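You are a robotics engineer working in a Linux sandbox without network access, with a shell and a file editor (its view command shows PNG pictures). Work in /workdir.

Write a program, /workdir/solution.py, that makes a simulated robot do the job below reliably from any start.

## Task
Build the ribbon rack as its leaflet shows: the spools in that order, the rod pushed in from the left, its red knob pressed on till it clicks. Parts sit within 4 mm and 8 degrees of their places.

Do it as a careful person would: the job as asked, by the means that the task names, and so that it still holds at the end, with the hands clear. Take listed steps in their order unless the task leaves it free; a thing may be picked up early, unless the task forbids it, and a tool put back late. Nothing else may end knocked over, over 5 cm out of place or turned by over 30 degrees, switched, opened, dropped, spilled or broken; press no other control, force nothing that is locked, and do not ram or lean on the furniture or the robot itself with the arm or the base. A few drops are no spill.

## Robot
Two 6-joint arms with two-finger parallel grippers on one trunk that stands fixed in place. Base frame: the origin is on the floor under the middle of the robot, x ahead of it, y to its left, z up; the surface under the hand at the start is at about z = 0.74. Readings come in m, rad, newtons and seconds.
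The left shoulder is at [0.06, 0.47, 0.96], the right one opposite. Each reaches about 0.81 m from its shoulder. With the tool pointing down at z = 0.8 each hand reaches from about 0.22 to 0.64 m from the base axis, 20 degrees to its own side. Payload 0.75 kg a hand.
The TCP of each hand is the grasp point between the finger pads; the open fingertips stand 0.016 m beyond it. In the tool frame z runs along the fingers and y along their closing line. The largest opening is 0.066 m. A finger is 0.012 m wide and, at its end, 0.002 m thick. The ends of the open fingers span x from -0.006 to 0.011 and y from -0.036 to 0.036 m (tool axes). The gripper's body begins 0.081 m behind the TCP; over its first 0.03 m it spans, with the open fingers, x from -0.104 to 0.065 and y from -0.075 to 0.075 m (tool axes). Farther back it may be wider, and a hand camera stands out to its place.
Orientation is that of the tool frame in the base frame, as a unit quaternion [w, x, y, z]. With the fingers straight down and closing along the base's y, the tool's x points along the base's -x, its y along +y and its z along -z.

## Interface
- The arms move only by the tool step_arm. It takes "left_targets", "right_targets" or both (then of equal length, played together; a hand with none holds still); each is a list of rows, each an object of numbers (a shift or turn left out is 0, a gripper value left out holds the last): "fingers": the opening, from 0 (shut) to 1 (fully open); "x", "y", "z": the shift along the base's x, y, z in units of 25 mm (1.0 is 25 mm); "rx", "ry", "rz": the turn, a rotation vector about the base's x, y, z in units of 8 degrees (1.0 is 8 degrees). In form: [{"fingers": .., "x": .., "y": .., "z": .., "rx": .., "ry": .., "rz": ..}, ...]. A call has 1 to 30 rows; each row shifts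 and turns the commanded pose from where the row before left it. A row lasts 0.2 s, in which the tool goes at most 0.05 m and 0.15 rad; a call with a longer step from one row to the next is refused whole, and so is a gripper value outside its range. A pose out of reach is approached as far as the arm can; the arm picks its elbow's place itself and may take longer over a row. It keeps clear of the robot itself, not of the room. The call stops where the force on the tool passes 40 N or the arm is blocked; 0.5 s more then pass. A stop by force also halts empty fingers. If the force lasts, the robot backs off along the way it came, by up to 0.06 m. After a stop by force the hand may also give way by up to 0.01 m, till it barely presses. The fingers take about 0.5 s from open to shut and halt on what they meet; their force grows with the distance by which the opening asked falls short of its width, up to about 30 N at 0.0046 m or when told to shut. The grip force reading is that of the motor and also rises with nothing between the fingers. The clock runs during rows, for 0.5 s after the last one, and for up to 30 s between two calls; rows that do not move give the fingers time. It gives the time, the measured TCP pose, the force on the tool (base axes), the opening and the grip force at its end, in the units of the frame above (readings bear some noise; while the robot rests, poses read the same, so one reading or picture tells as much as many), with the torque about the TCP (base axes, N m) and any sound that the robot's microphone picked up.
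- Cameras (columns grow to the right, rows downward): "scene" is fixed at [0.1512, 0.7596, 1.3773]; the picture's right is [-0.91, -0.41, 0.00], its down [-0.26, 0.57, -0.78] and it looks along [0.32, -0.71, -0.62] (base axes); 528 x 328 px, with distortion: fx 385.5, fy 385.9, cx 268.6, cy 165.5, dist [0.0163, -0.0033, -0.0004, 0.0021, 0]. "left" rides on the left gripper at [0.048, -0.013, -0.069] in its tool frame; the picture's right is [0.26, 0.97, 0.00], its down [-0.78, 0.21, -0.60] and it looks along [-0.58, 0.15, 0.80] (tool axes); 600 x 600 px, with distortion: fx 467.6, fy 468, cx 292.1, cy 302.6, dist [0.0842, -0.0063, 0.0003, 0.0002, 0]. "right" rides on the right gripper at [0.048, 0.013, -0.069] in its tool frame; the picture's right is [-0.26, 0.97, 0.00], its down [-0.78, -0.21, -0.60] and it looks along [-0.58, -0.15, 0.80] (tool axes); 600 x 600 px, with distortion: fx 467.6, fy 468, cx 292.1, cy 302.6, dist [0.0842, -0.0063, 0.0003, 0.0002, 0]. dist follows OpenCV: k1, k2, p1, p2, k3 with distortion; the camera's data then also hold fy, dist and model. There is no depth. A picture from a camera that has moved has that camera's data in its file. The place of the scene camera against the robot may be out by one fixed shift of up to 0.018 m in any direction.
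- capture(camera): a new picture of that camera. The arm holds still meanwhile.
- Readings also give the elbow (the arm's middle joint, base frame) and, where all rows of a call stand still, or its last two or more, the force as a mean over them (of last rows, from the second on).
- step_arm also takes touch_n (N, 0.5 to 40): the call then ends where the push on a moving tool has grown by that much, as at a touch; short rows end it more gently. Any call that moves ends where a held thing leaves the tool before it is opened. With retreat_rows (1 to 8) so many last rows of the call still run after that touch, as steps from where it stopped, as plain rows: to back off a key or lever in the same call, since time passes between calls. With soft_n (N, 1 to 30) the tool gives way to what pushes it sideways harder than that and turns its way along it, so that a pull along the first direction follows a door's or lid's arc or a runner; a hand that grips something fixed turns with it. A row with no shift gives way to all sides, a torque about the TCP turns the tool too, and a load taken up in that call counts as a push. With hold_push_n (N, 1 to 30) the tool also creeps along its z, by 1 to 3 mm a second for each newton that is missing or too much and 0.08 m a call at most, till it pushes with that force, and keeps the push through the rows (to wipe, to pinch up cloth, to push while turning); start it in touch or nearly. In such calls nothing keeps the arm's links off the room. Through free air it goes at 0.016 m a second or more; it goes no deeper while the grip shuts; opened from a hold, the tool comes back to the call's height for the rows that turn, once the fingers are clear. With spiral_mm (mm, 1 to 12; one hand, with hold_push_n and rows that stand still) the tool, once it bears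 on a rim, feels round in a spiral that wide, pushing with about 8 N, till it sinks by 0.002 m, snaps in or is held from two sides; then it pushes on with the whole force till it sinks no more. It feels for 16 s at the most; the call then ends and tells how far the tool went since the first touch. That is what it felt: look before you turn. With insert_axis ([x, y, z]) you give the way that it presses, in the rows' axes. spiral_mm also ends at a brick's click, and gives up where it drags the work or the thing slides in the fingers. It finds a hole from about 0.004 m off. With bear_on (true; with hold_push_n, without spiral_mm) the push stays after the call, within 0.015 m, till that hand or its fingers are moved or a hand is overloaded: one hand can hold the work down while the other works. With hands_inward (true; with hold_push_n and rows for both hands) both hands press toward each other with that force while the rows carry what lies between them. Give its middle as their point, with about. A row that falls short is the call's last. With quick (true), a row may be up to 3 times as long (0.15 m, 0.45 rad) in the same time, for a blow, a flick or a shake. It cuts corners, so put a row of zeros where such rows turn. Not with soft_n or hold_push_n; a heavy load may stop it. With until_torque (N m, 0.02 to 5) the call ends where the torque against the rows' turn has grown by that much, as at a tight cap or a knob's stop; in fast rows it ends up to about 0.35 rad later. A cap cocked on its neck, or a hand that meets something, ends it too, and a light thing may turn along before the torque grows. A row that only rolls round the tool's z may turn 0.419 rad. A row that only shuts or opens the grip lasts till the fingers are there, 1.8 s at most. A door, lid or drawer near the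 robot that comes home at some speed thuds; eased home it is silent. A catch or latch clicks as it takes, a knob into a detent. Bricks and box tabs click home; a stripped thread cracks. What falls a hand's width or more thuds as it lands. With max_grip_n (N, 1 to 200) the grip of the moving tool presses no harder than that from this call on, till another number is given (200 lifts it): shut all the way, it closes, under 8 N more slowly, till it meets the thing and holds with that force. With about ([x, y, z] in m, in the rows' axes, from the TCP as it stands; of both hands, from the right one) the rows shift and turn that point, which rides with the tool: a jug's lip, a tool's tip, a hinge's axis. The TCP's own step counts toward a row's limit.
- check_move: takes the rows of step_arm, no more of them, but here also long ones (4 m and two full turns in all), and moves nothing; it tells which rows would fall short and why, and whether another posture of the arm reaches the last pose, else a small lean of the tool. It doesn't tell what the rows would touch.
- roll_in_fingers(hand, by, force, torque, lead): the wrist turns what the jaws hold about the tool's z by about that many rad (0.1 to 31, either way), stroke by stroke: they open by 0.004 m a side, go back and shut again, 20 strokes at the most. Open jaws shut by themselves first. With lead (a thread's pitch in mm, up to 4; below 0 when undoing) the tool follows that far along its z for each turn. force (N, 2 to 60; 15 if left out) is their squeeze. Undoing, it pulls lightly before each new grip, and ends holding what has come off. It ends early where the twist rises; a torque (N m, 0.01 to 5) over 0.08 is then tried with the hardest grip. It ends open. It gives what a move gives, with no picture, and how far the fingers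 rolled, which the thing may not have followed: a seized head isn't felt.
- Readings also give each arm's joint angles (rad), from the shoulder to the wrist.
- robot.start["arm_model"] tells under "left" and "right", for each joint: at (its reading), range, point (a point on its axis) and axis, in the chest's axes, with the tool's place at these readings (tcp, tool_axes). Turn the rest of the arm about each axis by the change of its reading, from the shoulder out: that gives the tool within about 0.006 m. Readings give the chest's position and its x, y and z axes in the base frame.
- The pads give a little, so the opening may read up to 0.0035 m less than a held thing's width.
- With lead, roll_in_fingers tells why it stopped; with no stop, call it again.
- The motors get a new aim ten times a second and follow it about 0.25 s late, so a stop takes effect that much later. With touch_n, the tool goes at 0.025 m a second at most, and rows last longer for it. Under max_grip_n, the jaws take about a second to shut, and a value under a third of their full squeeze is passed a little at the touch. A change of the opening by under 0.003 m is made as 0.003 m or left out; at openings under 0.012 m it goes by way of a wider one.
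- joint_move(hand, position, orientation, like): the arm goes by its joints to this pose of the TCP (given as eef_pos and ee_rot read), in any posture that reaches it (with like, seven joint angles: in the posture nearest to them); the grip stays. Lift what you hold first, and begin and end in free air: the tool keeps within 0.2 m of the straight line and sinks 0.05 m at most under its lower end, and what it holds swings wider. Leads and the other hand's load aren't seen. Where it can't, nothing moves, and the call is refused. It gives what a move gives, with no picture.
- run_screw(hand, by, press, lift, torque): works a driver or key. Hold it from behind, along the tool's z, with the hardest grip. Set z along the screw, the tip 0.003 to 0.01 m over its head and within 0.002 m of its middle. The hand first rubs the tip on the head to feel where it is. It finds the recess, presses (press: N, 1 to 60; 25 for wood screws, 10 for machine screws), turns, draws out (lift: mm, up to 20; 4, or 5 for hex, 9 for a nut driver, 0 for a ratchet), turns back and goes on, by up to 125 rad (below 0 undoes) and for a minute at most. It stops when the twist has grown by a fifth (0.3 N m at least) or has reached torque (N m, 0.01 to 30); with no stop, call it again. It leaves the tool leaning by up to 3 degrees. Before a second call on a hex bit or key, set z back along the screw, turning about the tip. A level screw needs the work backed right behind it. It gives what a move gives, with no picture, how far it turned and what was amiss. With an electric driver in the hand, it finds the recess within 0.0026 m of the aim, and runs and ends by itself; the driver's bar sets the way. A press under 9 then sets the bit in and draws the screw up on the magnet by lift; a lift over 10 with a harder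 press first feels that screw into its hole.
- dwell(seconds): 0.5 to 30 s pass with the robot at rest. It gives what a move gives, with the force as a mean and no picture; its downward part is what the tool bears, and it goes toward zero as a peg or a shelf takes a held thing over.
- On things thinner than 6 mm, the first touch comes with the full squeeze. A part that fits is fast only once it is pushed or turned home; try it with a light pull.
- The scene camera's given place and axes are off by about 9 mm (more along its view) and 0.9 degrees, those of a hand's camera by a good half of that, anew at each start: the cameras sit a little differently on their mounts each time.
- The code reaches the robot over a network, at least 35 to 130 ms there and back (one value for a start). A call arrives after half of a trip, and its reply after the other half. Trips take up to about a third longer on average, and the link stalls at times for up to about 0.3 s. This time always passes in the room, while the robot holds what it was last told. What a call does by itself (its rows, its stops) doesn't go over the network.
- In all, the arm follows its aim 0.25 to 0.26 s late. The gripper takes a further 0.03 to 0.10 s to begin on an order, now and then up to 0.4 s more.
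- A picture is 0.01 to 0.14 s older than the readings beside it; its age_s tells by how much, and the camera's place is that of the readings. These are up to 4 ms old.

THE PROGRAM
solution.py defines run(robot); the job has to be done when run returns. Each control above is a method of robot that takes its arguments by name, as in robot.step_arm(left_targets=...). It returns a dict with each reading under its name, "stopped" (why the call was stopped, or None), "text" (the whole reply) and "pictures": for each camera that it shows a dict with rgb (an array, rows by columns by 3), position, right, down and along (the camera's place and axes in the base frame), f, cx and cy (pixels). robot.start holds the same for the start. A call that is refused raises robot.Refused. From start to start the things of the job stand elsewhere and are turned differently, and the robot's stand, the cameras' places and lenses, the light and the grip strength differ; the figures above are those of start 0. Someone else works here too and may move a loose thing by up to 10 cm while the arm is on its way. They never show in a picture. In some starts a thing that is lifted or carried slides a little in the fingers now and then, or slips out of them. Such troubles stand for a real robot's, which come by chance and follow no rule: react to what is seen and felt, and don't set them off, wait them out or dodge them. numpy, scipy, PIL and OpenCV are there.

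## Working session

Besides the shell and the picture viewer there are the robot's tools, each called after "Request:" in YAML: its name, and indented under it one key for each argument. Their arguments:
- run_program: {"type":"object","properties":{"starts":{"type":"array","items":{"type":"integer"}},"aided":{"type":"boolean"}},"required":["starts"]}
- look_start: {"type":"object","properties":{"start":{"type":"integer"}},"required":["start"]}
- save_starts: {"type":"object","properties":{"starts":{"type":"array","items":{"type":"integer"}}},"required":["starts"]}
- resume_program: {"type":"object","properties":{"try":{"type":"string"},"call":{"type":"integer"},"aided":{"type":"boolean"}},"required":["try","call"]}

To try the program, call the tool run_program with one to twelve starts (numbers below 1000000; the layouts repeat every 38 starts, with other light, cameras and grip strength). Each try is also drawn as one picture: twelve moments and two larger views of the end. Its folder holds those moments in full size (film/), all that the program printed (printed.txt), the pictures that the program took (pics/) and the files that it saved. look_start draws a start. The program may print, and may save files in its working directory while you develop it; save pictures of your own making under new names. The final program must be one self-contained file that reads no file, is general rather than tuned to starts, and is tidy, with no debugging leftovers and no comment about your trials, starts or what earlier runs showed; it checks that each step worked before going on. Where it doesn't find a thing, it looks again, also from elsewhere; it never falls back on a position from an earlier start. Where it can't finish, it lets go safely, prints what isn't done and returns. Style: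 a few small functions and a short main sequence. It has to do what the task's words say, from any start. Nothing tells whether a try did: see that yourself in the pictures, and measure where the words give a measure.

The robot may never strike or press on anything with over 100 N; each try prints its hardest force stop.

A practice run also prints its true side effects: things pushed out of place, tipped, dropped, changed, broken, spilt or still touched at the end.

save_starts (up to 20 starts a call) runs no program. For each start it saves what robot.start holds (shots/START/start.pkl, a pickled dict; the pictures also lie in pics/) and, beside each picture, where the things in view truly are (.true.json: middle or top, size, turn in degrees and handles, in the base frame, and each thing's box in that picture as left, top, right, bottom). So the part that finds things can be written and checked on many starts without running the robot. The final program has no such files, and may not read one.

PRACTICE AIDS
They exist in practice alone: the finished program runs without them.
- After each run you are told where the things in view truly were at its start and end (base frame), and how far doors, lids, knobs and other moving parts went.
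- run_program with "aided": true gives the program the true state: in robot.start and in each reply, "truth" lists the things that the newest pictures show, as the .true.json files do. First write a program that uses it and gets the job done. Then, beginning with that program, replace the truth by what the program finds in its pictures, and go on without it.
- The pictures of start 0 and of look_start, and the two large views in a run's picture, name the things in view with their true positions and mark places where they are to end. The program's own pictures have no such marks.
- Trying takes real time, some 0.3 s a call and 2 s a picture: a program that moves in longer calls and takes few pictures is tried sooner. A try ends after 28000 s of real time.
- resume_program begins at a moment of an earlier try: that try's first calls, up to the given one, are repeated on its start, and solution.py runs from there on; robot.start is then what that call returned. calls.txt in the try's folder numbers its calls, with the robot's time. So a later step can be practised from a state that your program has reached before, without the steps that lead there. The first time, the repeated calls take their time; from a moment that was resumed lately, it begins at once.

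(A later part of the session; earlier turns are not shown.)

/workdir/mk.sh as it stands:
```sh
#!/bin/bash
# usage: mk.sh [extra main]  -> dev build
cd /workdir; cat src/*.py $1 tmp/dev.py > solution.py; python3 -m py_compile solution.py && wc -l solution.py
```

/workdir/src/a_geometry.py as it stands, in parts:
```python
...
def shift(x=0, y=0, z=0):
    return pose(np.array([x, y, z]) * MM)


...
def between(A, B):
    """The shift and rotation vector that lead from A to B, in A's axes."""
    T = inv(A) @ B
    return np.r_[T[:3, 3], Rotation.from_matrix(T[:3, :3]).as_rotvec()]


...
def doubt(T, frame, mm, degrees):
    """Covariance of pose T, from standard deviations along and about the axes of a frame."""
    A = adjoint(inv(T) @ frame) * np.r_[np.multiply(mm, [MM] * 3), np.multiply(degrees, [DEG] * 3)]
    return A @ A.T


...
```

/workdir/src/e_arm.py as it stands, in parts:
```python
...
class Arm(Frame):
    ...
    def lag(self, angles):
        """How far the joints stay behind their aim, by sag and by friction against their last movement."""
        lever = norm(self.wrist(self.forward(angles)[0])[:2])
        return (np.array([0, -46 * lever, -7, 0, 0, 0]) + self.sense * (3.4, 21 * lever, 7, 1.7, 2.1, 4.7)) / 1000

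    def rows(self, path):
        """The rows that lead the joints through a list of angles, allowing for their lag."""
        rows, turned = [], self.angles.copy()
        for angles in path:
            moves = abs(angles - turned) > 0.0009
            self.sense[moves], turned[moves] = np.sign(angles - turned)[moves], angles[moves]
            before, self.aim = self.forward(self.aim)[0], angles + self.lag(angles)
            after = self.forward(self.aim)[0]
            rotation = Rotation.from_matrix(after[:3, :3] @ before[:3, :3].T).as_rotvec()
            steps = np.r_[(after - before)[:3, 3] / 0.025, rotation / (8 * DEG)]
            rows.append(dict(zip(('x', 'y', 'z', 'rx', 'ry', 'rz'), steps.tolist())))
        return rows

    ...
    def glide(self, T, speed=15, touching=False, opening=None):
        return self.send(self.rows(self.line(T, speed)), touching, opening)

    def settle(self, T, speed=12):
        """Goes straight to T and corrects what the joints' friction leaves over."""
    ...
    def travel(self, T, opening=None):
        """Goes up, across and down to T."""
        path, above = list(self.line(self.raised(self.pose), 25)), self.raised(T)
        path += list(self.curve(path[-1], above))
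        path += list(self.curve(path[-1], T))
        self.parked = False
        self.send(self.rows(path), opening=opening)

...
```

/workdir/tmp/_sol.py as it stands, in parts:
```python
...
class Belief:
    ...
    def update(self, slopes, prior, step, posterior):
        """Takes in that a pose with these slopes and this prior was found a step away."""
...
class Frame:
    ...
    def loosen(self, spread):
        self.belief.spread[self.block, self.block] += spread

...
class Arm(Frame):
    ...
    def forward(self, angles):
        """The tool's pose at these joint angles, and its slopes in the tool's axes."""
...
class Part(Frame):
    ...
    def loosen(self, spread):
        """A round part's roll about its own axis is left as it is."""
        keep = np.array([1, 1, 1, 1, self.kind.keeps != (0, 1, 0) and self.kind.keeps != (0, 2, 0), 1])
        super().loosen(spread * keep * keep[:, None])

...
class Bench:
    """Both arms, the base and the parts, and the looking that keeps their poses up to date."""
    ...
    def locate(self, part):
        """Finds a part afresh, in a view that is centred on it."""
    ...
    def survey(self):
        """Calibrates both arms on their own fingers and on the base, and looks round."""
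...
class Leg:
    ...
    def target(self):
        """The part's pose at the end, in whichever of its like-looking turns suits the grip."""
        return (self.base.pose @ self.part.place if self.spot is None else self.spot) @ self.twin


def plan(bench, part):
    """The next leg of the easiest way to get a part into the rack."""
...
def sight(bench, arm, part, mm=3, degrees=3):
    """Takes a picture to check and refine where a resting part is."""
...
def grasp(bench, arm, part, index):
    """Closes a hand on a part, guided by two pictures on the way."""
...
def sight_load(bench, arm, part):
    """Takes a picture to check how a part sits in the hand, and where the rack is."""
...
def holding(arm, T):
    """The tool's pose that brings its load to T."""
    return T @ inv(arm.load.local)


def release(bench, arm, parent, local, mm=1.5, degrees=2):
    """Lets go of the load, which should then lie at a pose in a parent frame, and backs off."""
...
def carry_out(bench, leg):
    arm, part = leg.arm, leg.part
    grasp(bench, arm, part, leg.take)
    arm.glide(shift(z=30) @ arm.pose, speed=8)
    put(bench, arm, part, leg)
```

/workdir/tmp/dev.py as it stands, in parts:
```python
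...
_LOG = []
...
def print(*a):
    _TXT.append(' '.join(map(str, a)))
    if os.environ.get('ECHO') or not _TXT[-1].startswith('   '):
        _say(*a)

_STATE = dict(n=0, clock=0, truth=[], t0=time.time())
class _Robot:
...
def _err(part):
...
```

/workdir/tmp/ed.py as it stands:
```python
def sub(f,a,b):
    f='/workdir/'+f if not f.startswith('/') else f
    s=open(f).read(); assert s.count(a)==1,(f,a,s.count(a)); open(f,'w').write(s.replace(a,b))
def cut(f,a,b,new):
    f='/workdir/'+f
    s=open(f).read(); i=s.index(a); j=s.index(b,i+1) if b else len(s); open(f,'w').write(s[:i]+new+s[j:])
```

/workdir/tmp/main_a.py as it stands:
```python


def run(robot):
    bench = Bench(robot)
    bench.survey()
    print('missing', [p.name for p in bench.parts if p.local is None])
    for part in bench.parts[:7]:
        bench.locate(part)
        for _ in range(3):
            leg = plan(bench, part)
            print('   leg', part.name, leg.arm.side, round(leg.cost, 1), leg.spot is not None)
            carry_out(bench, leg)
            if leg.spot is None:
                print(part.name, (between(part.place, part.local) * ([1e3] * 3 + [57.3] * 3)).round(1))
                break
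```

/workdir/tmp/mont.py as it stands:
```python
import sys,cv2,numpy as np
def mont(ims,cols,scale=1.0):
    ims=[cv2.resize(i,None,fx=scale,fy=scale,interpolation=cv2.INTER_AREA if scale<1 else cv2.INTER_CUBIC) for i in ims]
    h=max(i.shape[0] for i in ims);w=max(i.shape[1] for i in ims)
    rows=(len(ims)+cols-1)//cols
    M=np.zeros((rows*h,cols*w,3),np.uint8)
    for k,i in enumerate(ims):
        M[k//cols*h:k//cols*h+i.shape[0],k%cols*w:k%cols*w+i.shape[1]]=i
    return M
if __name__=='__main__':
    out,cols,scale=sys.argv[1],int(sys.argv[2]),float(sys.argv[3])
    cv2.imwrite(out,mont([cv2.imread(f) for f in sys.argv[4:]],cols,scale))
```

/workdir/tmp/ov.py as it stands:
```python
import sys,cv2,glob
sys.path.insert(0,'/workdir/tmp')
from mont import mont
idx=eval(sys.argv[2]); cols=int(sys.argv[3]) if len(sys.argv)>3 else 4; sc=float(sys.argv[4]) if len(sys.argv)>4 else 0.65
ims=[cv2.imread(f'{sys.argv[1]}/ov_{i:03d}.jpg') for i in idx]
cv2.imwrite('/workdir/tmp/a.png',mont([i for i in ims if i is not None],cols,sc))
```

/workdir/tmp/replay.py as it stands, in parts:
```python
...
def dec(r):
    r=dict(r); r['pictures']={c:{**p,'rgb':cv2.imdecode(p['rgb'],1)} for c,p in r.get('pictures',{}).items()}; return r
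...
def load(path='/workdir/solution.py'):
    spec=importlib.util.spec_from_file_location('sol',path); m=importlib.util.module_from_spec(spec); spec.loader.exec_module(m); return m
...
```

```bash
cd /workdir; python3 - <<'EOF'
import pickle,numpy as np,sys
sys.path.insert(0,'tmp')
import replay
m=replay.load()
L=pickle.load(open('runs/013_start4/log.pkl','rb'))
class Rb: start=replay.dec(L[0][2])
a=m.Bench(Rb).right
np.set_printoptions(precision=1,suppress=True,linewidth=200)
R=pickle.load(open('runs/013_start4/rec.pkl','rb'))
J=[0,1,3,4,5,6]
for j in (4,0,2):
    rs=[r for r in R if r[0]==f'loop{j}']
    for r in rs:
        U=a.forward(r[2])[0];Q=a.forward(r[3])[0]
        U0=a.forward(rs[0][2])[0];Q0=a.forward(rs[0][3])[0]
        print(j,'%5.0f'%((r[2]-rs[0][2])[j]*1e3),'q',(r[4]-rs[0][4])[J]*1e3,'qi',(r[3]-rs[0][3])*1e3,'cmd',(U-U0)[:3,3]*1e3,'tcp',(Q-Q0)[:3,3]*1e3,'F',r[5][:3])
EOF
```

```text
4     0 q [0. 0. 0. 0. 0. 0.] qi [0. 0. 0. 0. 0. 0.] cmd [0. 0. 0.] tcp [0. 0. 0.] F [4.  5.3 1.3]
4     3 q [0. 0. 2. 0. 0. 0.] qi [-0.2  0.2  0.6  0.3  2.  -0.4] cmd [-0.4 -0.5 -0. ] tcp [-0.3 -0.5 -0.3] F [5.3 5.2 0.6]
4     6 q [0. 0. 5. 0. 2. 0.] qi [ 0.5 -1.7  7.3 -1.1 -1.   3.1] cmd [-0.7 -0.9 -0.1] tcp [-1.  -1.1 -1.2] F [ 4.3  4.5 -0.7]
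4     9 q [0. 0. 5. 0. 5. 0.] qi [ 0.3 -1.7  7.5 -0.8  1.5  2.7] cmd [-1.1 -1.4 -0.1] tcp [-1.3 -1.6 -1.3] F [ 2.8  4.6 -0.6]
4    12 q [0. 0. 9. 0. 7. 0.] qi [ 0.4  0.4  7.5 -1.4  6.6  2.8] cmd [-1.5 -1.9 -0.1] tcp [-2.  -2.6 -2.5] F [6.3 7.1 0.7]
4    15 q [ 0.  0.  9.  0. 14.  0.] qi [-0.1 -2.1 12.3  0.9 11.2  1.6] cmd [-1.8 -2.4 -0.2] tcp [-3.3 -4.  -2.6] F [-1.4 -1.6 -0.5]
4    18 q [ 0.  0.  9.  0. 14.  0.] qi [-0.1 -2.2 12.1  0.9 11.4  1.6] cmd [-2.2 -2.8 -0.2] tcp [-3.3 -4.  -2.5] F [0.5 0.5 0.2]
4    21 q [ 0.  0.  9.  0. 26.  0.] qi [ 0.1 -0.3  8.  -0.4 25.3  1.2] cmd [-2.6 -3.3 -0.2] tcp [-4.3 -5.6 -2.3] F [-5.7 -6.9 -2.4]
4    24 q [ 0.  0.  9.  0. 26.  0.] qi [ 0.2 -0.1  7.1 -0.4 25.9  1.3] cmd [-2.9 -3.8 -0.3] tcp [-4.3 -5.5 -2.2] F [-4.9 -6.5 -1.9]
4    27 q [ 0.  0.  9.  0. 21.  0.] qi [ 0.3 -1.7 10.2 -1.1 18.8  2. ] cmd [-3.3 -4.3 -0.3] tcp [-3.8 -4.9 -2.2] F [2.7 4.5 0.4]
4    24 q [ 0.  0.  9.  0. 21.  0.] qi [ 0.3 -1.7 10.2 -1.1 18.8  2. ] cmd [-2.9 -3.8 -0.3] tcp [-3.8 -4.9 -2.2] F [ 0.3  0.7 -1.1]
4    21 q [ 0.  0.  9.  0. 26.  0.] qi [ 0.1  0.5  5.7 -0.4 26.7  1.1] cmd [-2.6 -3.3 -0.2] tcp [-4.2 -5.4 -2.1] F [-4.9 -5.3 -1.7]
4    18 q [ 0.  0.  3.  0. 25.  0.] qi [ 0.8 -0.6  3.9 -1.  24.3  3.9] cmd [-2.2 -2.8 -0.2] tcp [-3.7 -4.4 -0.9] F [-1.3 -2.2 -0.5]
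4    15 q [ 0.  0.  3.  0. 23.  0.] qi [ 0.6 -2.   6.5 -0.1 18.7  3.8] cmd [-1.8 -2.4 -0.2] tcp [-3.4 -3.9 -0.9] F [-2.4 -2.8 -0.3]
4    12 q [ 0.  0.  3.  0. 21.  0.] qi [ 0.1 -0.6  3.8 -0.2 19.8  1.3] cmd [-1.5 -1.9 -0.1] tcp [-3.  -3.8 -0.9] F [-2.2 -3.8 -0.4]
4     9 q [ 0.  0. -2.  0. 21.  0.] qi [ 0.5  0.9 -4.  -0.8 20.4  1.4] cmd [-1.1 -1.4 -0.1] tcp [-2.  -2.4  0.6] F [-6.7 -8.9 -0.8]
4     6 q [ 0.  0. -2.  0. 11.  0.] qi [ 0.3 -1.3 -0.4 -0.6  9.   1.9] cmd [-0.7 -0.9 -0.1] tcp [-1.  -1.2  0.8] F [-0.8 -0.1 -0.4]
4     3 q [ 0.  0. -2.  0. 11.  0.] qi [ 0.3 -0.6 -1.7 -0.6  9.6  1.8] cmd [-0.4 -0.5 -0. ] tcp [-0.9 -1.1  0.8] F [-0.5 -1.1  0.7]
4     0 q [ 0.  0. -7.  0. 14.  0.] qi [ 0.4 -2.8 -2.2 -0.8  9.5  1.8] cmd [0. 0. 0.] tcp [-0.7 -0.8  2.2] F [-8.3 -9.5 -0.1]
4    -3 q [ 0.  0.  0.  0. -2.  0.] qi [-0.  -0.3 -0.7  0.9 -3.4 -0.1] cmd [0.4 0.5 0. ] tcp [0.4 0.8 0.4] F [0.1 1.3 0.2]
4    -6 q [ 0.  0.  0.  0. -2.  0.] qi [ 0.1 -0.6 -0.1  0.9 -3.6  0.1] cmd [0.7 0.9 0.1] tcp [0.3 0.8 0.4] F [0.8 0.3 1.5]
4    -9 q [0. 0. 0. 0. 0. 0.] qi [-0.   0.3 -2.   1.3  0.1 -0.4] cmd [1.1 1.4 0.1] tcp [0.1 0.5 0.4] F [-6.7 -6.6 -0.3]
4    -6 q [ 0.  0. -2.  0.  0.  0.] qi [ 0.6 -0.5 -0.3 -0.4 -1.9  0.8] cmd [0.7 0.9 0.1] tcp [0.1 0.6 0.4] F [-6.2 -7.6 -1. ]
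4    -3 q [ 0.  0.  0.  0. -2.  0.] qi [ 0.6  0.1 -1.8 -0.3 -1.1  0.6] cmd [0.4 0.5 0. ] tcp [0.2 0.7 0.5] F [ 1.5  1.9 -0.4]
4     0 q [ 0.  0.  0.  0. -2.  0.] qi [ 0.6  0.2 -1.6 -0.3 -1.3  0.7] cmd [0. 0. 0.] tcp [0.2 0.7 0.4] F [ 0.   0.1 -0.4]
4     3 q [ 0.  0.  0.  0. -2.  0.] qi [ 0.6 -0.5 -0.3 -0.4 -1.9  0.8] cmd [-0.4 -0.5 -0. ] tcp [0.1 0.6 0.4] F [0.3 0.5 0.1]
4     6 q [ 2.  0. -2.  0. 18.  0.] qi [ 0.5  2.  -4.9  0.5 18.7  3.3] cmd [-0.7 -0.9 -0.1] tcp [-1.9 -1.9  0.2] F [-6.9 -8.2 -0.4]
4     9 q [ 2.  0. -2.  0. 16.  0.] qi [ 0.5  0.5 -2.3  0.1 14.7  1.6] cmd [-1.1 -1.4 -0.1] tcp [-1.7 -1.7  0.3] F [-3.4 -4.5  0.2]
4    12 q [ 2.  0. -2.  0. 16.  0.] qi [ 0.7  0.9 -3.   0.1 15.1  1.7] cmd [-1.5 -1.9 -0.1] tcp [-1.7 -1.6  0.3] F [2.6 2.3 0.6]
4    15 q [ 2.  0. -2.  0. 16.  0.] qi [ 1.   1.4 -3.6 -1.1 16.7  2.2] cmd [-1.8 -2.4 -0.2] tcp [-1.8 -1.8  0.2] F [-0.3  1.2  0.2]
4    18 q [ 2.  0.  2.  0. 16.  0.] qi [ 0.8  0.7  0.4 -0.9 16.3  2.2] cmd [-2.2 -2.8 -0.2] tcp [-2.3 -2.5 -0.6] F [5.8 5.6 1.4]
4    21 q [ 2.  0.  3.  0. 16.  0.] qi [ 0.7  0.8  1.9 -0.5 17.5  2. ] cmd [-2.6 -3.3 -0.2] tcp [-2.7 -3.  -1.1] F [5.  6.  0.1]
4    24 q [ 2.  0.  3.  0. 18.  0.] qi [ 0.8  0.2  3.3 -0.6 16.7  2.2] cmd [-2.9 -3.8 -0.3] tcp [-2.8 -3.1 -1.2] F [ 3.6  6.1 -0.4]
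4    27 q [ 2.  0. 12.  0. 21.  0.] qi [ 0.4 -0.2 12.7  0.7 18.9  1.9] cmd [-3.3 -4.3 -0.3] tcp [-4.6 -5.3 -3.8] F [0.1 0.3 0.1]
0     0 q [0. 0. 0. 0. 0. 0.] qi [0. 0. 0. 0. 0. 0.] cmd [0. 0. 0.] tcp [0. 0. 0.] F [ -8.5 -10.4  -2. ]
0     2 q [0. 2. 0. 0. 0. 0.] qi [ 0.6  0.3 -0.9  0.1  0.5 -1.5] cmd [-0.8  0.8  0. ] tcp [-0.2  0.3  0.1] F [ -8.5 -10.6  -0.7]
0     4 q [ 6.  3. -5.  0.  2.  3.] qi [ 5.2  4.7 -8.3 -0.4  4.2  2.8] cmd [-1.7  1.6  0. ] tcp [-1.6  2.6 -0.1] F [ -8.8 -10.4  -1.8]
0     6 q [  7.   7. -11.   0.   4.   7.] qi [  7.3   7.1 -12.1  -0.6   5.8   4.7] cmd [-2.6  2.3  0. ] tcp [-2.2  3.7 -0.3] F [ -9.2 -11.1  -1.5]
0     8 q [  9.   7. -11.   0.   4.   8.] qi [  8.9   6.9 -11.    0.5   3.6   6.3] cmd [-3.4  3.1  0. ] tcp [-2.9  4.6 -0.5] F [-1.7 -3.6  1.1]
0    10 q [  9.   9. -11.   0.   4.   8.] qi [  9.3   7.4 -11.6   0.5   3.8   6.6] cmd [-4.3  3.9  0. ] tcp [-3.   4.8 -0.6] F [-5.  -4.9 -0.2]
0    12 q [ 13.   9. -11.   0.   4.   8.] qi [ 12.7   8.4 -14.2   0.3   5.6   7.8] cmd [-5.1  4.7  0. ] tcp [-4.3  6.2 -0.4] F [-4.1 -5.5  0.4]
0    14 q [ 14.   9. -11.   0.   4.   8.] qi [ 14.2   7.4 -11.6   0.2   4.1   7.6] cmd [-6.   5.4  0. ] tcp [-5.1  6.6 -0.6] F [-0.5 -0.7  0.7]
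0    16 q [ 16.   9. -11.   0.   4.   8.] qi [ 16.1   8.2 -13.4  -0.    5.4   9.4] cmd [-6.8  6.2  0. ] tcp [-5.8  7.4 -0.5] F [-4.2 -5.   0.4]
0    18 q [21.  9. -9. -3. -7.  8.] qi [ 21.9   8.1 -11.   -4.2  -4.8   8.7] cmd [-7.7  7.   0. ] tcp [-6.8 10.3 -0.9] F [3.5 3.9 1.8]
0    16 q [21.  9. -5. -3. -9.  8.] qi [21.3  9.6 -9.7 -3.9 -4.8  8.2] cmd [-6.8  6.2  0. ] tcp [-6.8  9.8 -2.2] F [-1.3 -1.5  0.3]
0    14 q [21.  9. -2. -3. -9.  8.] qi [20.6  6.3 -0.5 -2.3 -9.7  6. ] cmd [-6.   5.4  0. ] tcp [-7.4  9.  -3.2] F [2.8 3.  0.8]
0    12 q [21.  9. -2. -3. -7.  8.] qi [21.1  5.8  0.5 -3.6 -8.5  6.7] cmd [-5.1  4.7  0. ] tcp [-7.7  8.7 -3.2] F [-0.4 -0.3 -0.4]
0    10 q [21.  9. -7. -3.  2.  8.] qi [21.3  8.6 -8.9 -4.1  5.3  7.6] cmd [-4.3  3.9  0. ] tcp [-8.1  8.1 -2.1] F [-7.5 -9.2 -0.6]
0     8 q [18.  9. -7. -3.  2.  8.] qi [17.5  6.8 -5.2 -2.7  1.6  7.9] cmd [-3.4  3.1  0. ] tcp [-6.7  6.8 -2.2] F [-4.  -4.4  0.4]
0     6 q [16.  9. -7. -3.  2.  8.] qi [14.7  6.8 -5.6 -2.5  1.7  7.1] cmd [-2.6  2.3  0. ] tcp [-5.5  5.8 -2.1] F [-3.9 -5.  -0.4]
0     4 q [14.  9. -7. -3.  2.  8.] qi [14.4  7.2 -6.3 -2.6  2.1  8.7] cmd [-1.7  1.6  0. ] tcp [-5.3  5.7 -2.1] F [-3.  -3.6  0.7]
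0     2 q [14.  9. -7. -3.  2.  8.] qi [12.9  7.8 -7.8 -2.4  2.8  7.1] cmd [-0.8  0.8  0. ] tcp [-4.6  5.3 -2. ] F [-6.5 -8.4 -1.2]
0     0 q [13.  9. -9. -7.  2.  8.] qi [12.5  8.8 -9.4 -5.2  3.7  7.1] cmd [0. 0. 0.] tcp [-3.9  4.9 -2. ] F [-7.2 -8.1 -1.2]
0    -2 q [13.  9. -9. -7.  2.  8.] qi [11.6  9.1 -9.9 -6.8  2.8  8.5] cmd [ 0.8 -0.8  0. ] tcp [-3.1  4.6 -1.9] F [-2.2 -2.7 -0.4]
0    -4 q [ 9.  9. -9. -7.  0.  8.] qi [  8.9   9.6 -10.3  -8.1   1.    6.2] cmd [ 1.7 -1.6  0. ] tcp [-1.5  3.7 -2. ] F [-1.6 -0.6 -0.2]
0    -6 q [ 6. 10. -9. -7.  5.  8.] qi [  5.9  10.2 -12.6  -7.3   8.1   6.4] cmd [ 2.5 -2.4  0. ] tcp [-0.9  1.9 -1.8] F [-6.1 -6.6  0.5]
0    -4 q [ 6. 10. -9. -7.  5.  8.] qi [  5.7  10.5 -13.2  -7.3   8.4   6.2] cmd [ 1.7 -1.6  0. ] tcp [-0.8  1.9 -1.8] F [-5.3 -5.7 -1. ]
0    -2 q [ 6. 10. -9. -7.  5.  8.] qi [  5.7  10.5 -13.2  -7.3   8.4   6.2] cmd [ 0.8 -0.8  0. ] tcp [-0.8  1.9 -1.8] F [-3.8 -4.  -0.1]
0     0 q [  6.  10. -11.  -7.   5.   8.] qi [  5.6  10.9 -13.8  -7.2   8.7   6.1] cmd [0. 0. 0.] tcp [-0.7  1.9 -1.8] F [-4.3 -4.6 -0.3]
0     2 q [  6.  10. -12.  -7.   7.   8.] qi [  5.6   9.9 -13.7  -7.2   9.5   6. ] cmd [-0.8  0.8  0. ] tcp [-0.8  1.8 -1.3] F [ -7.9 -10.7  -1.3]
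0     4 q [  6.  10. -12.  -7.   2.  10.] qi [ 5.6  8.5 -9.7 -6.8 -0.1  8.7] cmd [-1.7  1.6  0. ] tcp [-0.2  2.7 -1.6] F [ 1.2 -0.3  0.5]
0     6 q [  7.  10. -12.  -5.   2.  10.] qi [  7.2   9.7 -12.5  -5.2   2.8   7.7] cmd [-2.6  2.3  0. ] tcp [-1.1  3.5 -1.5] F [-4.6 -7.1 -1.3]
0     8 q [ 11.  10. -12.  -5.   2.  10.] qi [ 10.5   9.9 -13.2  -5.3   3.5   7. ] cmd [-3.4  3.1  0. ] tcp [-2.5  4.8 -1.4] F [-4.4 -6.2 -0.7]
0    10 q [ 13.  10. -12.  -5.   4.  10.] qi [ 13.2  11.  -15.2  -6.9   6.3   9.7] cmd [-4.3  3.9  0. ] tcp [-3.5  5.5 -1.4] F [-1.6 -2.6 -0.4]
0    12 q [ 14.  10. -12.  -5.   4.  10.] qi [ 14.1   8.6 -10.8  -5.7   2.7   8.8] cmd [-5.1  4.7  0. ] tcp [-4.2  5.9 -1.4] F [-1.  -3.1  0. ]
0    14 q [ 16.  10. -12.  -5.   5.  10.] qi [ 15.    9.2 -12.   -4.1   4.8   9.2] cmd [-6.   5.4  0. ] tcp [-4.9  6.3 -1.4] F [-2.2 -3.  -0.6]
0    16 q [ 18.  10. -12.  -5.   4.  10.] qi [ 16.9  10.  -13.   -5.8   3.8   9.4] cmd [-6.8  6.2  0. ] tcp [-5.2  7.1 -1.5] F [1.8 1.  1.5]
0    18 q [ 21.  10. -12.  -5.   5.  10.] qi [ 19.8   9.4 -12.2  -4.3   4.9   8. ] cmd [-7.7  7.   0. ] tcp [-6.9  8.1 -1.5] F [-1.8 -2.9  1.2]
2     0 q [0. 0. 0. 0. 0. 0.] qi [0. 0. 0. 0. 0. 0.] cmd [0. 0. 0.] tcp [0. 0. 0.] F [-3.1 -3.9  0.8]
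2     3 q [ 0.  0.  2.  0. -2.  0.] qi [ 0.1  0.9  0.7 -1.3  0.   0.5] cmd [-0.4 -0.6 -1. ] tcp [-0.  -0.3 -0.7] F [1.7 3.1 2.7]
2     6 q [0. 0. 2. 0. 0. 0.] qi [ 0.   0.6  1.7 -1.   2.   0.2] cmd [-0.9 -1.1 -1.9] tcp [-0.4 -0.8 -0.9] F [ 0.8 -0.7  1.6]
2     9 q [0. 2. 2. 0. 0. 0.] qi [ 0.1  0.3  3.  -0.9  1.  -1.5] cmd [-1.4 -1.7 -2.8] tcp [-0.5 -0.8 -1.1] F [-0.1  0.9  2.6]
2    12 q [ 0.  2. 14.  0. -4.  0.] qi [ 0.4  0.5 13.8 -1.9 -2.7 -0.1] cmd [-1.8 -2.2 -3.8] tcp [-1.7 -2.3 -4.5] F [3.3 2.9 2.7]
2    15 q [ 0.  2. 14.  0.  5.  0.] qi [-0.1  1.2 13.2 -0.8  5.6 -1.4] cmd [-2.3 -2.8 -4.7] tcp [-2.6 -3.6 -4.8] F [-5.6 -7.1  1.3]
2    18 q [ 0.  2. 16.  0.  0.  0.] qi [ 0.   2.1 13.7  0.4  2.6 -1.2] cmd [-2.7 -3.4 -5.7] tcp [-2.6 -3.1 -5.5] F [1.2 3.  2.2]
2    21 q [ 0.  2. 16.  0.  2.  0.] qi [ 0.4  1.4 15.8 -0.9  2.8 -0.4] cmd [-3.2 -3.9 -6.6] tcp [-2.9 -3.5 -5.7] F [ 0.4 -0.1  2. ]
2    24 q [ 0.  2. 26.  0.  0.  0.] qi [-0.1  1.8 24.8 -0.1  1.7 -2.4] cmd [-3.6 -4.5 -7.5] tcp [-4.1 -5.2 -8.7] F [2.7 4.4 2.6]
2    27 q [ 0.  2. 33.  0. -5.  0.] qi [ 0.6  2.7 29.9 -1.5 -2.6 -0.8] cmd [-4.1 -5.1 -8.5] tcp [ -4.5  -5.5 -10.7] F [4.6 5.1 0.8]
2    24 q [ 2.  2. 33.  0. -5.  0.] qi [ 0.6  2.1 31.4 -1.6 -3.4 -0.6] cmd [-3.6 -4.5 -7.5] tcp [ -4.6  -5.6 -10.8] F [ 0.4  0.2 -0.2]
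2    21 q [ 2.  2. 31.  0.  0.  0.] qi [-0.1 -0.3 35.2 -1.2 -2.1 -1.3] cmd [-3.2 -3.9 -6.6] tcp [ -5.   -6.6 -10.6] F [-7.1 -9.3 -1. ]
2    18 q [ 2.  2. 23.  0.  9.  0.] qi [ 0.1  1.9 22.2 -0.9  8.6 -2.7] cmd [-2.7 -3.4 -5.7] tcp [-4.5 -5.8 -8. ] F [ -8.5 -10.1  -1.1]
2    15 q [ 2.  2. 19.  0.  2.  0.] qi [ 0.8  2.8 17.8 -1.9  3.8 -1.7] cmd [-2.3 -2.8 -4.7] tcp [-3.4 -4.1 -7.1] F [-0.2 -1.3  1.5]
2    12 q [ 2.  4. 19.  0.  3.  0.] qi [ 0.3  2.6 17.9 -0.2  5.  -2.6] cmd [-1.8 -2.2 -3.8] tcp [-3.6 -4.3 -7.1] F [-6.  -6.8 -1.2]
2     9 q [ 2.  4. 12.  0.  7.  0.] qi [ 0.6  4.  10.1 -1.7 10.3 -0.8] cmd [-1.4 -1.7 -2.8] tcp [-3.  -3.8 -5.5] F [ -8.2 -11.   -0.1]
2     6 q [ 2.  4. 12.  0.  0.  0.] qi [ 0.7  1.3 15.2 -1.6 -2.1  0.2] cmd [-0.9 -1.1 -1.9] tcp [-2.2 -2.6 -5.4] F [-0.9 -2.4 -0.7]
2     3 q [ 2.  4. 10.  0.  2.  0.] qi [ 0.5  2.2 13.3 -1.2  1.7 -0.3] cmd [-0.4 -0.6 -1. ] tcp [-2.4 -2.9 -5.4] F [-6.5 -6.7 -1.3]
2     0 q [2. 4. 3. 0. 9. 0.] qi [ 1.   4.   3.5 -2.6  8.5 -0.6] cmd [0. 0. 0.] tcp [-1.8 -2.2 -3.4] F [ -8.8 -10.6  -1.2]
2    -3 q [2. 4. 3. 0. 2. 0.] qi [ 0.5  5.3 -0.6 -0.3  5.3 -1.5] cmd [0.4 0.6 1. ] tcp [-1.  -0.9 -2.9] F [-1.7 -3.   0.5]
2    -6 q [2. 4. 2. 0. 3. 0.] qi [-0.1  4.7  0.3  1.3  6.1 -2.4] cmd [0.9 1.1 1.9] tcp [-1.2 -1.2 -2.9] F [-7.3 -9.2 -0.4]
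2    -9 q [ 2.  4. -4.  0.  3.  0.] qi [ 0.5  5.5 -6.8 -0.9  5.7  0.2] cmd [1.3 1.7 2.9] tcp [-0.   0.1 -1.1] F [-1.3 -2.4  0.6]
2    -6 q [ 2.  5. -4.  0.  3.  0.] qi [ 0.5  4.8 -5.5 -0.9  5.1  0.3] cmd [0.9 1.1 1.9] tcp [-0.1  0.  -1.1] F [-5.7 -7.2  0.4]
2    -3 q [ 2.  5. -4.  0.  2.  0.] qi [ 0.1  5.1 -6.   0.4  3.7 -0.3] cmd [0.4 0.6 1. ] tcp [ 0.1  0.3 -1.1] F [-0.1 -1.   1.5]
2     0 q [ 2.  5.  3.  0. -5.  0.] qi [ 0.2  5.6  0.2  0.2 -3.  -1.2] cmd [0. 0. 0.] tcp [-0.1  0.2 -3.2] F [3.8 4.6 0.5]
2     3 q [ 2.  5.  3. -3. -4.  0.] qi [ 0.8  4.5  3.2 -5.3 -1.3  0.4] cmd [-0.4 -0.6 -1. ] tcp [-0.1 -1.  -3.4] F [2.  3.1 1.9]
2     6 q [ 2.  5.  7.  2. -2.  0.] qi [ 0.1  4.9  5.   2.4 -0.3 -1.7] cmd [-0.9 -1.1 -1.9] tcp [-1.4 -0.9 -4.4] F [3.5 3.3 1.8]
2     9 q [ 2.  5.  7. -2. -2.  0.] qi [ 0.4  3.6  7.6 -0.5 -1.2 -0.7] cmd [-1.4 -1.7 -2.8] tcp [-1.3 -1.4 -4.4] F [2.2 2.5 0.9]
2    12 q [ 2.  5. 17. -2. -5.  0.] qi [ 1.2  4.1 17.  -3.  -5.2 -0.4] cmd [-1.8 -2.2 -3.8] tcp [-2.3 -2.6 -7.5] F [4.9 4.2 2. ]
2    15 q [ 2.  4. 21. -2. -9.  0.] qi [ 1.2  3.4 22.5 -3.1 -9.8  0.2] cmd [-2.3 -2.8 -4.7] tcp [-2.5 -2.9 -8.7] F [3.8 5.1 1.3]
2    18 q [ 2.  5. 24. -2.  7.  0.] qi [ 1.   5.  23.2 -3.6  7.9  1.1] cmd [-2.7 -3.4 -5.7] tcp [ -4.7  -6.1 -10. ] F [-7.5 -8.  -0.9]
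2    21 q [ 2.  5. 24. -2.  3.  0.] qi [ 1.   3.7 25.7 -2.8  2.3  1.4] cmd [-3.2 -3.9 -6.6] tcp [ -4.5  -5.5 -10. ] F [1.1 0.9 1.2]
2    24 q [ 2.  5. 24. -2. -2.  0.] qi [ 0.6  3.3 27.  -1.8 -3.  -0.8] cmd [-3.6 -4.5 -7.5] tcp [ -4.   -4.9 -10.1] F [2.7 4.4 2. ]
2    27 q [ 2.  5. 31. -2. -5.  0.] qi [-0.1  4.6 30.3  0.  -3.7 -1.5] cmd [-4.1 -5.1 -8.5] tcp [ -4.5  -5.6 -11.9] F [4.4 6.3 1.2]
```

```bash
cd /workdir; python3 - <<'EOF'
import pickle,numpy as np,sys
sys.path.insert(0,'tmp')
import replay
m=replay.load()
L=pickle.load(open('runs/013_start4/log.pkl','rb'))
class Rb: start=replay.dec(L[0][2])
a=m.Bench(Rb).right
np.set_printoptions(precision=2,suppress=True,linewidth=200)
R=pickle.load(open('runs/013_start4/rec.pkl','rb'))
J=[0,1,3,4,5,6]
tau=[];d=[]
for r in R:
    T,S=a.forward(r[3]); Rm=T[:3,:3]
    tau.append(S.T@np.r_[Rm.T@r[5][:3],Rm.T@r[5][3:]]); d.append(r[2]-r[4][J])
tau=np.array(tau);d=np.array(d)
print('tau range',tau.min(0),tau.max(0))
for j in range(6):
    p=np.polyfit(d[:,j],tau[:,j],1); print(j,p,np.corrcoef(d[:,j],tau[:,j])[0,1],d[:,j].std()*1e3)
for k in range(136,170): print(d[k]*1e3,tau[k])
EOF
```

```text
tau range [-1.02 -1.84 -3.47 -0.34 -3.03 -0.13] [0.7  2.21 3.76 0.29 2.83 0.14]
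0 [-31.62  -0.12] -0.2234245983295618 2.4029407950677126
1 [-34.2   -0.84] -0.2609743373102206 7.245253700470213
2 [-21.71   0.32] -0.05980328837594819 4.730150407471094
3 [-6.36 -0.01] -0.12188825370143071 2.261372117736329
4 [-121.83   -0.78] -0.440271055191833 4.789975136050307
5 [-8.45 -0.06] -0.5491611529150712 3.609870273469995
[ -2.34 -28.78   3.61   3.13  -2.95  -4.57] [ 0.29 -1.29 -2.01  0.01 -1.26 -0.04]
[ -2.34 -28.78   1.61   3.13   0.05  -4.57] [-0.33 -0.97 -1.99 -0.24 -1.4  -0.01]
[ -2.34 -28.78  -1.39   3.13   1.05  -4.57] [-0.17 -0.3  -1.47 -0.14 -1.32  0.02]
[ -2.34 -28.78  -1.39   3.13   1.05  -4.57] [ 0.53 -0.28 -1.29  0.09 -1.16 -0.01]
[ -2.34 -28.78  -5.39   3.13   2.05  -4.57] [-0.04 -1.32 -2.65 -0.14 -1.89 -0.01]
[ -2.34 -28.78  -5.39   3.13  -1.95  -4.57] [ 0.01  0.4   0.61  0.03  0.33 -0.  ]
[ -2.34 -28.78  -5.39   3.13   1.05  -4.57] [ 0.02 -0.21 -0.27 -0.07 -0.18 -0.05]
[ -2.34 -28.78  -5.39   3.13  -7.95  -4.57] [-0.13  2.12  2.92  0.07  1.69  0.01]
[ -2.34 -28.78  -5.39   3.13  -4.95  -4.57] [-0.3   1.77  2.57 -0.03  1.54 -0.01]
[ -2.34 -28.78  -5.39   3.13   3.05  -4.57] [ 0.51 -0.71 -1.43  0.06 -1.01 -0.  ]
[ -2.34 -28.78  -5.39   3.13   0.05  -4.57] [ 0.16  0.51  0.1  -0.01 -0.18 -0.03]
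[ -2.34 -28.78  -5.39   3.13  -7.95  -4.57] [0.12 1.56 2.26 0.11 1.35 0.01]
[ -2.34 -28.78   0.61   3.13  -9.95  -4.57] [-0.21  0.58  0.85 -0.09  0.56 -0.06]
[ -2.34 -28.78   0.61   3.13 -10.95  -4.57] [-0.01  0.61  1.13 -0.    0.83 -0.02]
[ -2.34 -28.78   0.61   3.13 -11.95  -4.57] [-0.43  0.76  1.35 -0.14  0.98 -0.05]
[ -2.34 -28.78   5.61   3.13 -14.95  -4.57] [-0.41  1.62  3.18 -0.05  2.34 -0.04]
[ -2.34 -28.78   5.61   3.13  -7.95  -4.57] [ 0.34  0.39  0.38  0.1   0.22 -0.05]
[ -2.34 -28.78   5.61   3.13 -10.95  -4.57] [-0.16 -0.19  0.18 -0.11  0.32 -0.04]
[ -2.34 -28.78  10.61   3.13 -16.95  -4.57] [ 0.05  1.16  3.16  0.12  2.44 -0.03]
[ -2.34 -28.78   3.61   3.13  -3.95  -4.57] [ 0.48 -0.19 -0.31  0.12 -0.2  -0.04]
[ -2.34 -28.78   3.61   3.13  -6.95  -4.57] [-0.22 -0.89 -0.62 -0.14 -0.13 -0.01]
[ -2.34 -28.78   3.61   3.13 -11.95  -4.57] [ 0.47  1.    2.41  0.2   1.8  -0.06]
[ -2.34 -28.78   5.61   3.13  -8.95  -4.57] [-0.11  1.42  2.73  0.08  1.88 -0.05]
[ -2.34 -28.78   3.61   3.13  -3.95  -4.57] [ 0.12  0.1  -0.39 -0.03 -0.38 -0.07]
[ -2.34 -28.78   3.61   3.13  -0.95  -4.57] [ 0.07  0.13  0.02  0.01 -0.1  -0.02]
[ -2.34 -28.78   3.61   3.13   2.05  -4.57] [ 0.05 -0.21 -0.28 -0.02 -0.22  0.02]
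[ -4.34 -28.78   5.61   3.13 -14.95  -4.57] [-0.1   1.19  2.79  0.05  2.09  0.  ]
[ -4.34 -28.78   5.61   3.13  -9.95  -4.57] [-0.2   0.35  1.3  -0.05  1.05 -0.01]
[ -4.34 -28.78   5.61   3.13  -6.95  -4.57] [-0.26 -0.62 -1.01 -0.16 -0.64  0.  ]
[ -4.34 -28.78   5.61   3.13  -3.95  -4.57] [ 0.58 -0.26 -0.33  0.15 -0.23 -0.  ]
[ -4.34 -28.78   1.61   3.13  -0.95  -4.57] [-0.38 -1.46 -2.36 -0.31 -1.5  -0.02]
[ -4.34 -28.78   0.61   3.13   2.05  -4.57] [ 0.11 -0.84 -2.06 -0.07 -1.59 -0.02]
[ -4.34 -28.78   0.61   3.13   3.05  -4.57] [ 0.7  -0.52 -1.74  0.15 -1.46  0.03]
[ -4.34 -28.78  -8.39   3.13   3.05  -4.57] [ 0.08 -0.12 -0.14  0.02 -0.1  -0.01]
```

```bash
cd /workdir; cat >> tmp/dev.py <<'EOF'


def _frames(b):
    return [b.left, b.right, b.left.camera, b.right.camera, b.base] + b.parts


def _dump(b):
    fs = _frames(b)
    state = [{k: (('frame', fs.index(v)) if isinstance(v, Frame) else v) for k, v in f.__dict__.items()
              if k not in ('belief', 'robot', 'kind', 'block', 'place')} for f in fs]
    pickle.dump(dict(frames=state, spread=b.belief.spread, bare=b.bare, start=_LOG[0][2], offset=_OFF[0]), open('ck_%03d.pkl' % (len(_LOG) - 1 + _OFF[0]), 'wb'))


def _restore(b):
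    d = pickle.load(open(RESUME, 'rb'))
    fs = _frames(b)
    for f, s in zip(fs, d['frames']):
        f.__dict__.update({k: fs[v[1]] if isinstance(v, tuple) and v[:1] == ('frame',) else v for k, v in s.items()})
    b.belief.spread[:], b.bare = d['spread'], d['bare']


_OFF = [0]
RESUME = globals().get('RESUME')
if RESUME:
    Bench.survey = _restore
    _OFF[0] = int(RESUME[-7:-4])
    _robot_init = _Robot.__init__

    def _ri(s, r):
        st = pickle.load(open(RESUME, 'rb'))['start']
        s.r, s.Refused = r, r.Refused
        s.start = {**st, 'pictures': {c: {**p, 'rgb': cv2.imdecode(p['rgb'], 1)} for c, p in st['pictures'].items()}}
        _LOG.append(('start', {}, st))
    _Robot.__init__ = _ri
_locate = Bench.locate


def _loc(b, part):
    print('   == locate #%d t=%.0f %s' % (len(_LOG) - 1, _STATE['clock'], part.name))
    _dump(b)
    return _locate(b, part)


Bench.locate = _loc
EOF
cp tmp/main_a.py tmp/main_b.py; echo "    _dump(bench)" >> tmp/main_b.py; ./mk.sh tmp/main_b.py; time python3 tmp/replay.py runs/012_start4; ls tmp/rp/ck*; tail -3 runs/012_start4/calls.txt; cp tmp/rp/ck_*.pkl runs/012_start4/
```

```text
1344 solution.py
missing []
left end plate [-0.  -0.3 -0.3 -0.1  0.4 -0.2]
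right end plate [ 0.1  0.2 -0.   0.3  0.2  0. ]
measuring bar [ 1.  -0.4 -0.6 -0.4 -1.9 -0.1]
pink spool [-0.   0.3 -0.1  0.3  0.   0.1]
yellow spool [ 0.1 -0.8 -0.2 -0.3  0.  -0.2]
teal spool [ 0.2  0.7 -0.3 -0.   0.  -0.1]
purple spool [-0.  -0.2 -0.   0.2  0.  -0. ]
calls 311 clock 523.1 real 58 cpu 61
tmp/rp/ck_000.pkl
tmp/rp/ck_016.pkl
tmp/rp/ck_077.pkl
tmp/rp/ck_111.pkl
tmp/rp/ck_152.pkl
tmp/rp/ck_211.pkl
tmp/rp/ck_245.pkl
tmp/rp/ck_276.pkl
tmp/rp/ck_310.pkl
308 521.2 s step_arm
309 523.1 s step_arm
310 523.2 s capture
real	0m59.146s
user	0m59.389s
sys	0m1.216s
```

```bash
cd /workdir; python3 - <<'EOF'
import sys; sys.path.insert(0,'tmp')
from ed import *
sub('src/e_arm.py','(3.4, 21 * lever, 7, 1.7, 2.1, 4.7)','(3.6, 22 * lever, 4, 2, 1.5, 4.7)')
sub('src/e_arm.py','> 0.0009','> 0.0015')
EOF
cat > tmp/main_r.py <<'EOF'


def thread(bench, arm, rod, leg):
    """Pushes the rod through plates and spools, in steps that are each checked in a picture."""
    def at(out):
        return holding(arm, leg.target() @ shift(y=out))
    arm.travel(shift(z=12) @ at(215))
    sight_load(bench, arm, rod)
    arm.settle(at(203))
    sight_load(bench, arm, rod)
    arm.settle(at(200))
    print('entry', (between(leg.target(), rod.pose) * ([1e3] * 3 + [57.3] * 3)).round(1))
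    for out in (175, 140, 105, 70, 35, 10, -1):
        arm.glide(at(out), speed=6)
        bench.base.loosen(doubt(bench.base.pose, bench.base.pose, (1, 1, 0), (0, 0, 0.5)))
        sight_load(bench, arm, rod)
        print(out, (between(leg.target(), rod.pose) * ([1e3] * 3 + [57.3] * 3)).round(1), _err(bench.base))
    release(bench, arm, bench.base, rod.place)
    sight(bench, arm, rod, 1, 1)


def run(robot):
    bench = Bench(robot)
    bench.survey()
    rod, knob = bench.parts[7:]
    bench.locate(rod)
    for _ in range(3):
        leg = plan(bench, rod)
        print('leg', leg.arm.side, round(leg.cost, 1), leg.spot is not None)
        if leg.spot is not None:
            carry_out(bench, leg)
            continue
        grasp(bench, leg.arm, rod, leg.take)
        leg.arm.glide(shift(z=30) @ leg.arm.pose, speed=8)
        thread(bench, leg.arm, rod, leg)
        break
    bench.locate(knob)
    for _ in range(3):
        leg = plan(bench, knob)
        print('leg', leg.arm.side, round(leg.cost, 1), leg.spot is not None)
        if leg.spot is None:
            break
        carry_out(bench, leg)
    _dump(bench)

RESUME = '/workdir/runs/012_start4/ck_310.pkl'
EOF
./mk.sh tmp/main_r.py
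```

```text
1374 solution.py
```

Request:
resume_program:
  try: "runs/012_start4"
  call: 310
  aided: true

```text
start 4: the program crashed; ended at 544 s after 6 calls; force stops 0; side effects: none; picture: runs/014_start4/film.png
truly, at the start (base frame, m): end plate middle [0.36, -0.213, 0.779], turned -92.0 degrees; end plate middle [0.358, -0.261, 0.779], turned -92.0 degrees; measuring bar middle [0.313, -0.019, 0.749], turned -114.0 degrees; ribbon spool middle [0.493, -0.257, 0.771], turned -170.0 degrees; ribbon spool middle [0.48, -0.186, 0.771], turned -170.0 degrees; ribbon spool middle [0.499, -0.292, 0.771], turned -170.0 degrees; ribbon spool middle [0.487, -0.221, 0.771], turned -170.0 degrees; ribbon rod middle [0.281, 0.213, 0.748], turned 76.0 degrees; rod knob middle [0.401, 0.202, 0.751], turned 170.0 degrees; slotted holder middle [0.378, -0.237, 0.75], turned -92.0 degrees; card reel holder middle [0.49, -0.239, 0.751], turned -80.0 degrees; ribbon rack base middle [0.443, -0.005, 0.762], turned -90.0 degrees; spool pin middle [0.335, 0.39, 0.781], turned 0.0 degrees
truly, at the end (base frame, m): end plate middle [0.437, 0.08, 0.779], turned -90.0 degrees; end plate middle [0.437, -0.09, 0.779], turned -90.0 degrees; measuring bar middle [0.403, -0.005, 0.776], turned -90.0 degrees; ribbon spool middle [0.455, 0.049, 0.791], turned -180.0 degrees; ribbon spool middle [0.455, 0.012, 0.791], turned 0.0 degrees; ribbon spool middle [0.455, -0.022, 0.791], turned 0.0 degrees; ribbon spool middle [0.455, -0.059, 0.791], turned 0.0 degrees; ribbon rod middle [0.281, 0.213, 0.748], turned 76.0 degrees; rod knob middle [0.401, 0.202, 0.751], turned 170.0 degrees; spool pin middle [0.335, 0.39, 0.781], turned 0.0 degrees; spool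 pin middle [0.335, 0.43, 0.781], turned 0.0 degrees; pin holder middle [0.335, 0.43, 0.751], turned -90.0 degrees; cone holder middle [0.445, 0.385, 0.76], turned 0.0 degrees; cone holder middle [0.52, 0.435, 0.76], turned 0.0 degrees; slotted holder middle [0.378, -0.238, 0.75], turned -92.0 degrees; ribbon rack base middle [0.443, -0.005, 0.762], turned -90.0 degrees
leg left 4.3 False
calls 7 clock 544.1 real 608 cpu 6
Traceback (most recent call last):
  File "solution.py", line 1325, in run
    _run(_Robot(robot))
    ~~~~^^^^^^^^^^^^^^^
  File "solution.py", line 1158, in run
    grasp(bench, leg.arm, rod, leg.take)
    ~~~~~^^^^^^^^^^^^^^^^^^^^^^^^^^^^^^^
  File "solution.py", line 1300, in g
    return f(*a, **k)
  File "solution.py", line 1060, in grasp
    sight(bench, arm, part, 5, 5)
    ~~~~~^^^^^^^^^^^^^^^^^^^^^^^^
  File "solution.py", line 1052, in sight
    raise Trouble(f'the {part.name} is not where it was expected')
<run_path>.Trouble: the rod is not where it was expected
```

```bash
cd /workdir; cat runs/014_start4/log.txt; ls runs/014_start4; python3 tmp/ov.py runs/014_start4 "[0,1]" 2 1
```

```text
   == locate #0 t=0 rod
   ov0 #4 l base             NO m 1.00 d 0.98 sh 0.09 step [ 2.5 -0.6  2.5 -0.1 -0.2  0.1] at [445.9  -6.5 761.5] yaw 89.9
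   ov0 #4 l knob             ok m 1.00 d 0.87 sh 0.38 step [ 2.9  0.5  1.7 -0.  -0.3  0.1] at [404.1 200.3 751. ] yaw 97.6 ERR [ 3.1 -1.7 -0. ] (yaw 170.0 tilt 90)
   ov0 #4 l rod              ok m 0.96 d 0.94 sh 1.00 step [-0.   0.   0.3 -0.2  0.   0. ] at [284.2 212.1 747.8] yaw 74.6 ERR [ 3.2 -0.9 -0.2] (yaw 76.0 tilt 92)
leg left 4.3 False
   == grasp #4 t=536 left rod w 0.022 tcp [310. 305. 764.] yaw -105 tilt 23 lean -0
   ov1 #6 l base             ok m 0.71 d 0.45 sh 0.21 step [ 6.   0.9  3.2 -0.2 -0.3  0.5] at [446.   -6.4 761.5] yaw 89.9 ERR [ 3.  -1.4 -0.5] (yaw -90.0 tilt 0)
   ov1 #6 l rod              NO m 0.51 d 0.93 sh 1.00 step [-2.   1.4 -0.3  0.   0.1 -0.3] at [284.2 212.8 747.7] yaw 74.4 ERR [ 3.2 -0.2 -0.3] (yaw 76.0 tilt 92)
calls.txt
ck_310.pkl
film
film.png
log.pkl
log.txt
ov_000.jpg
ov_001.jpg
pics
printed.txt
solution.py
```

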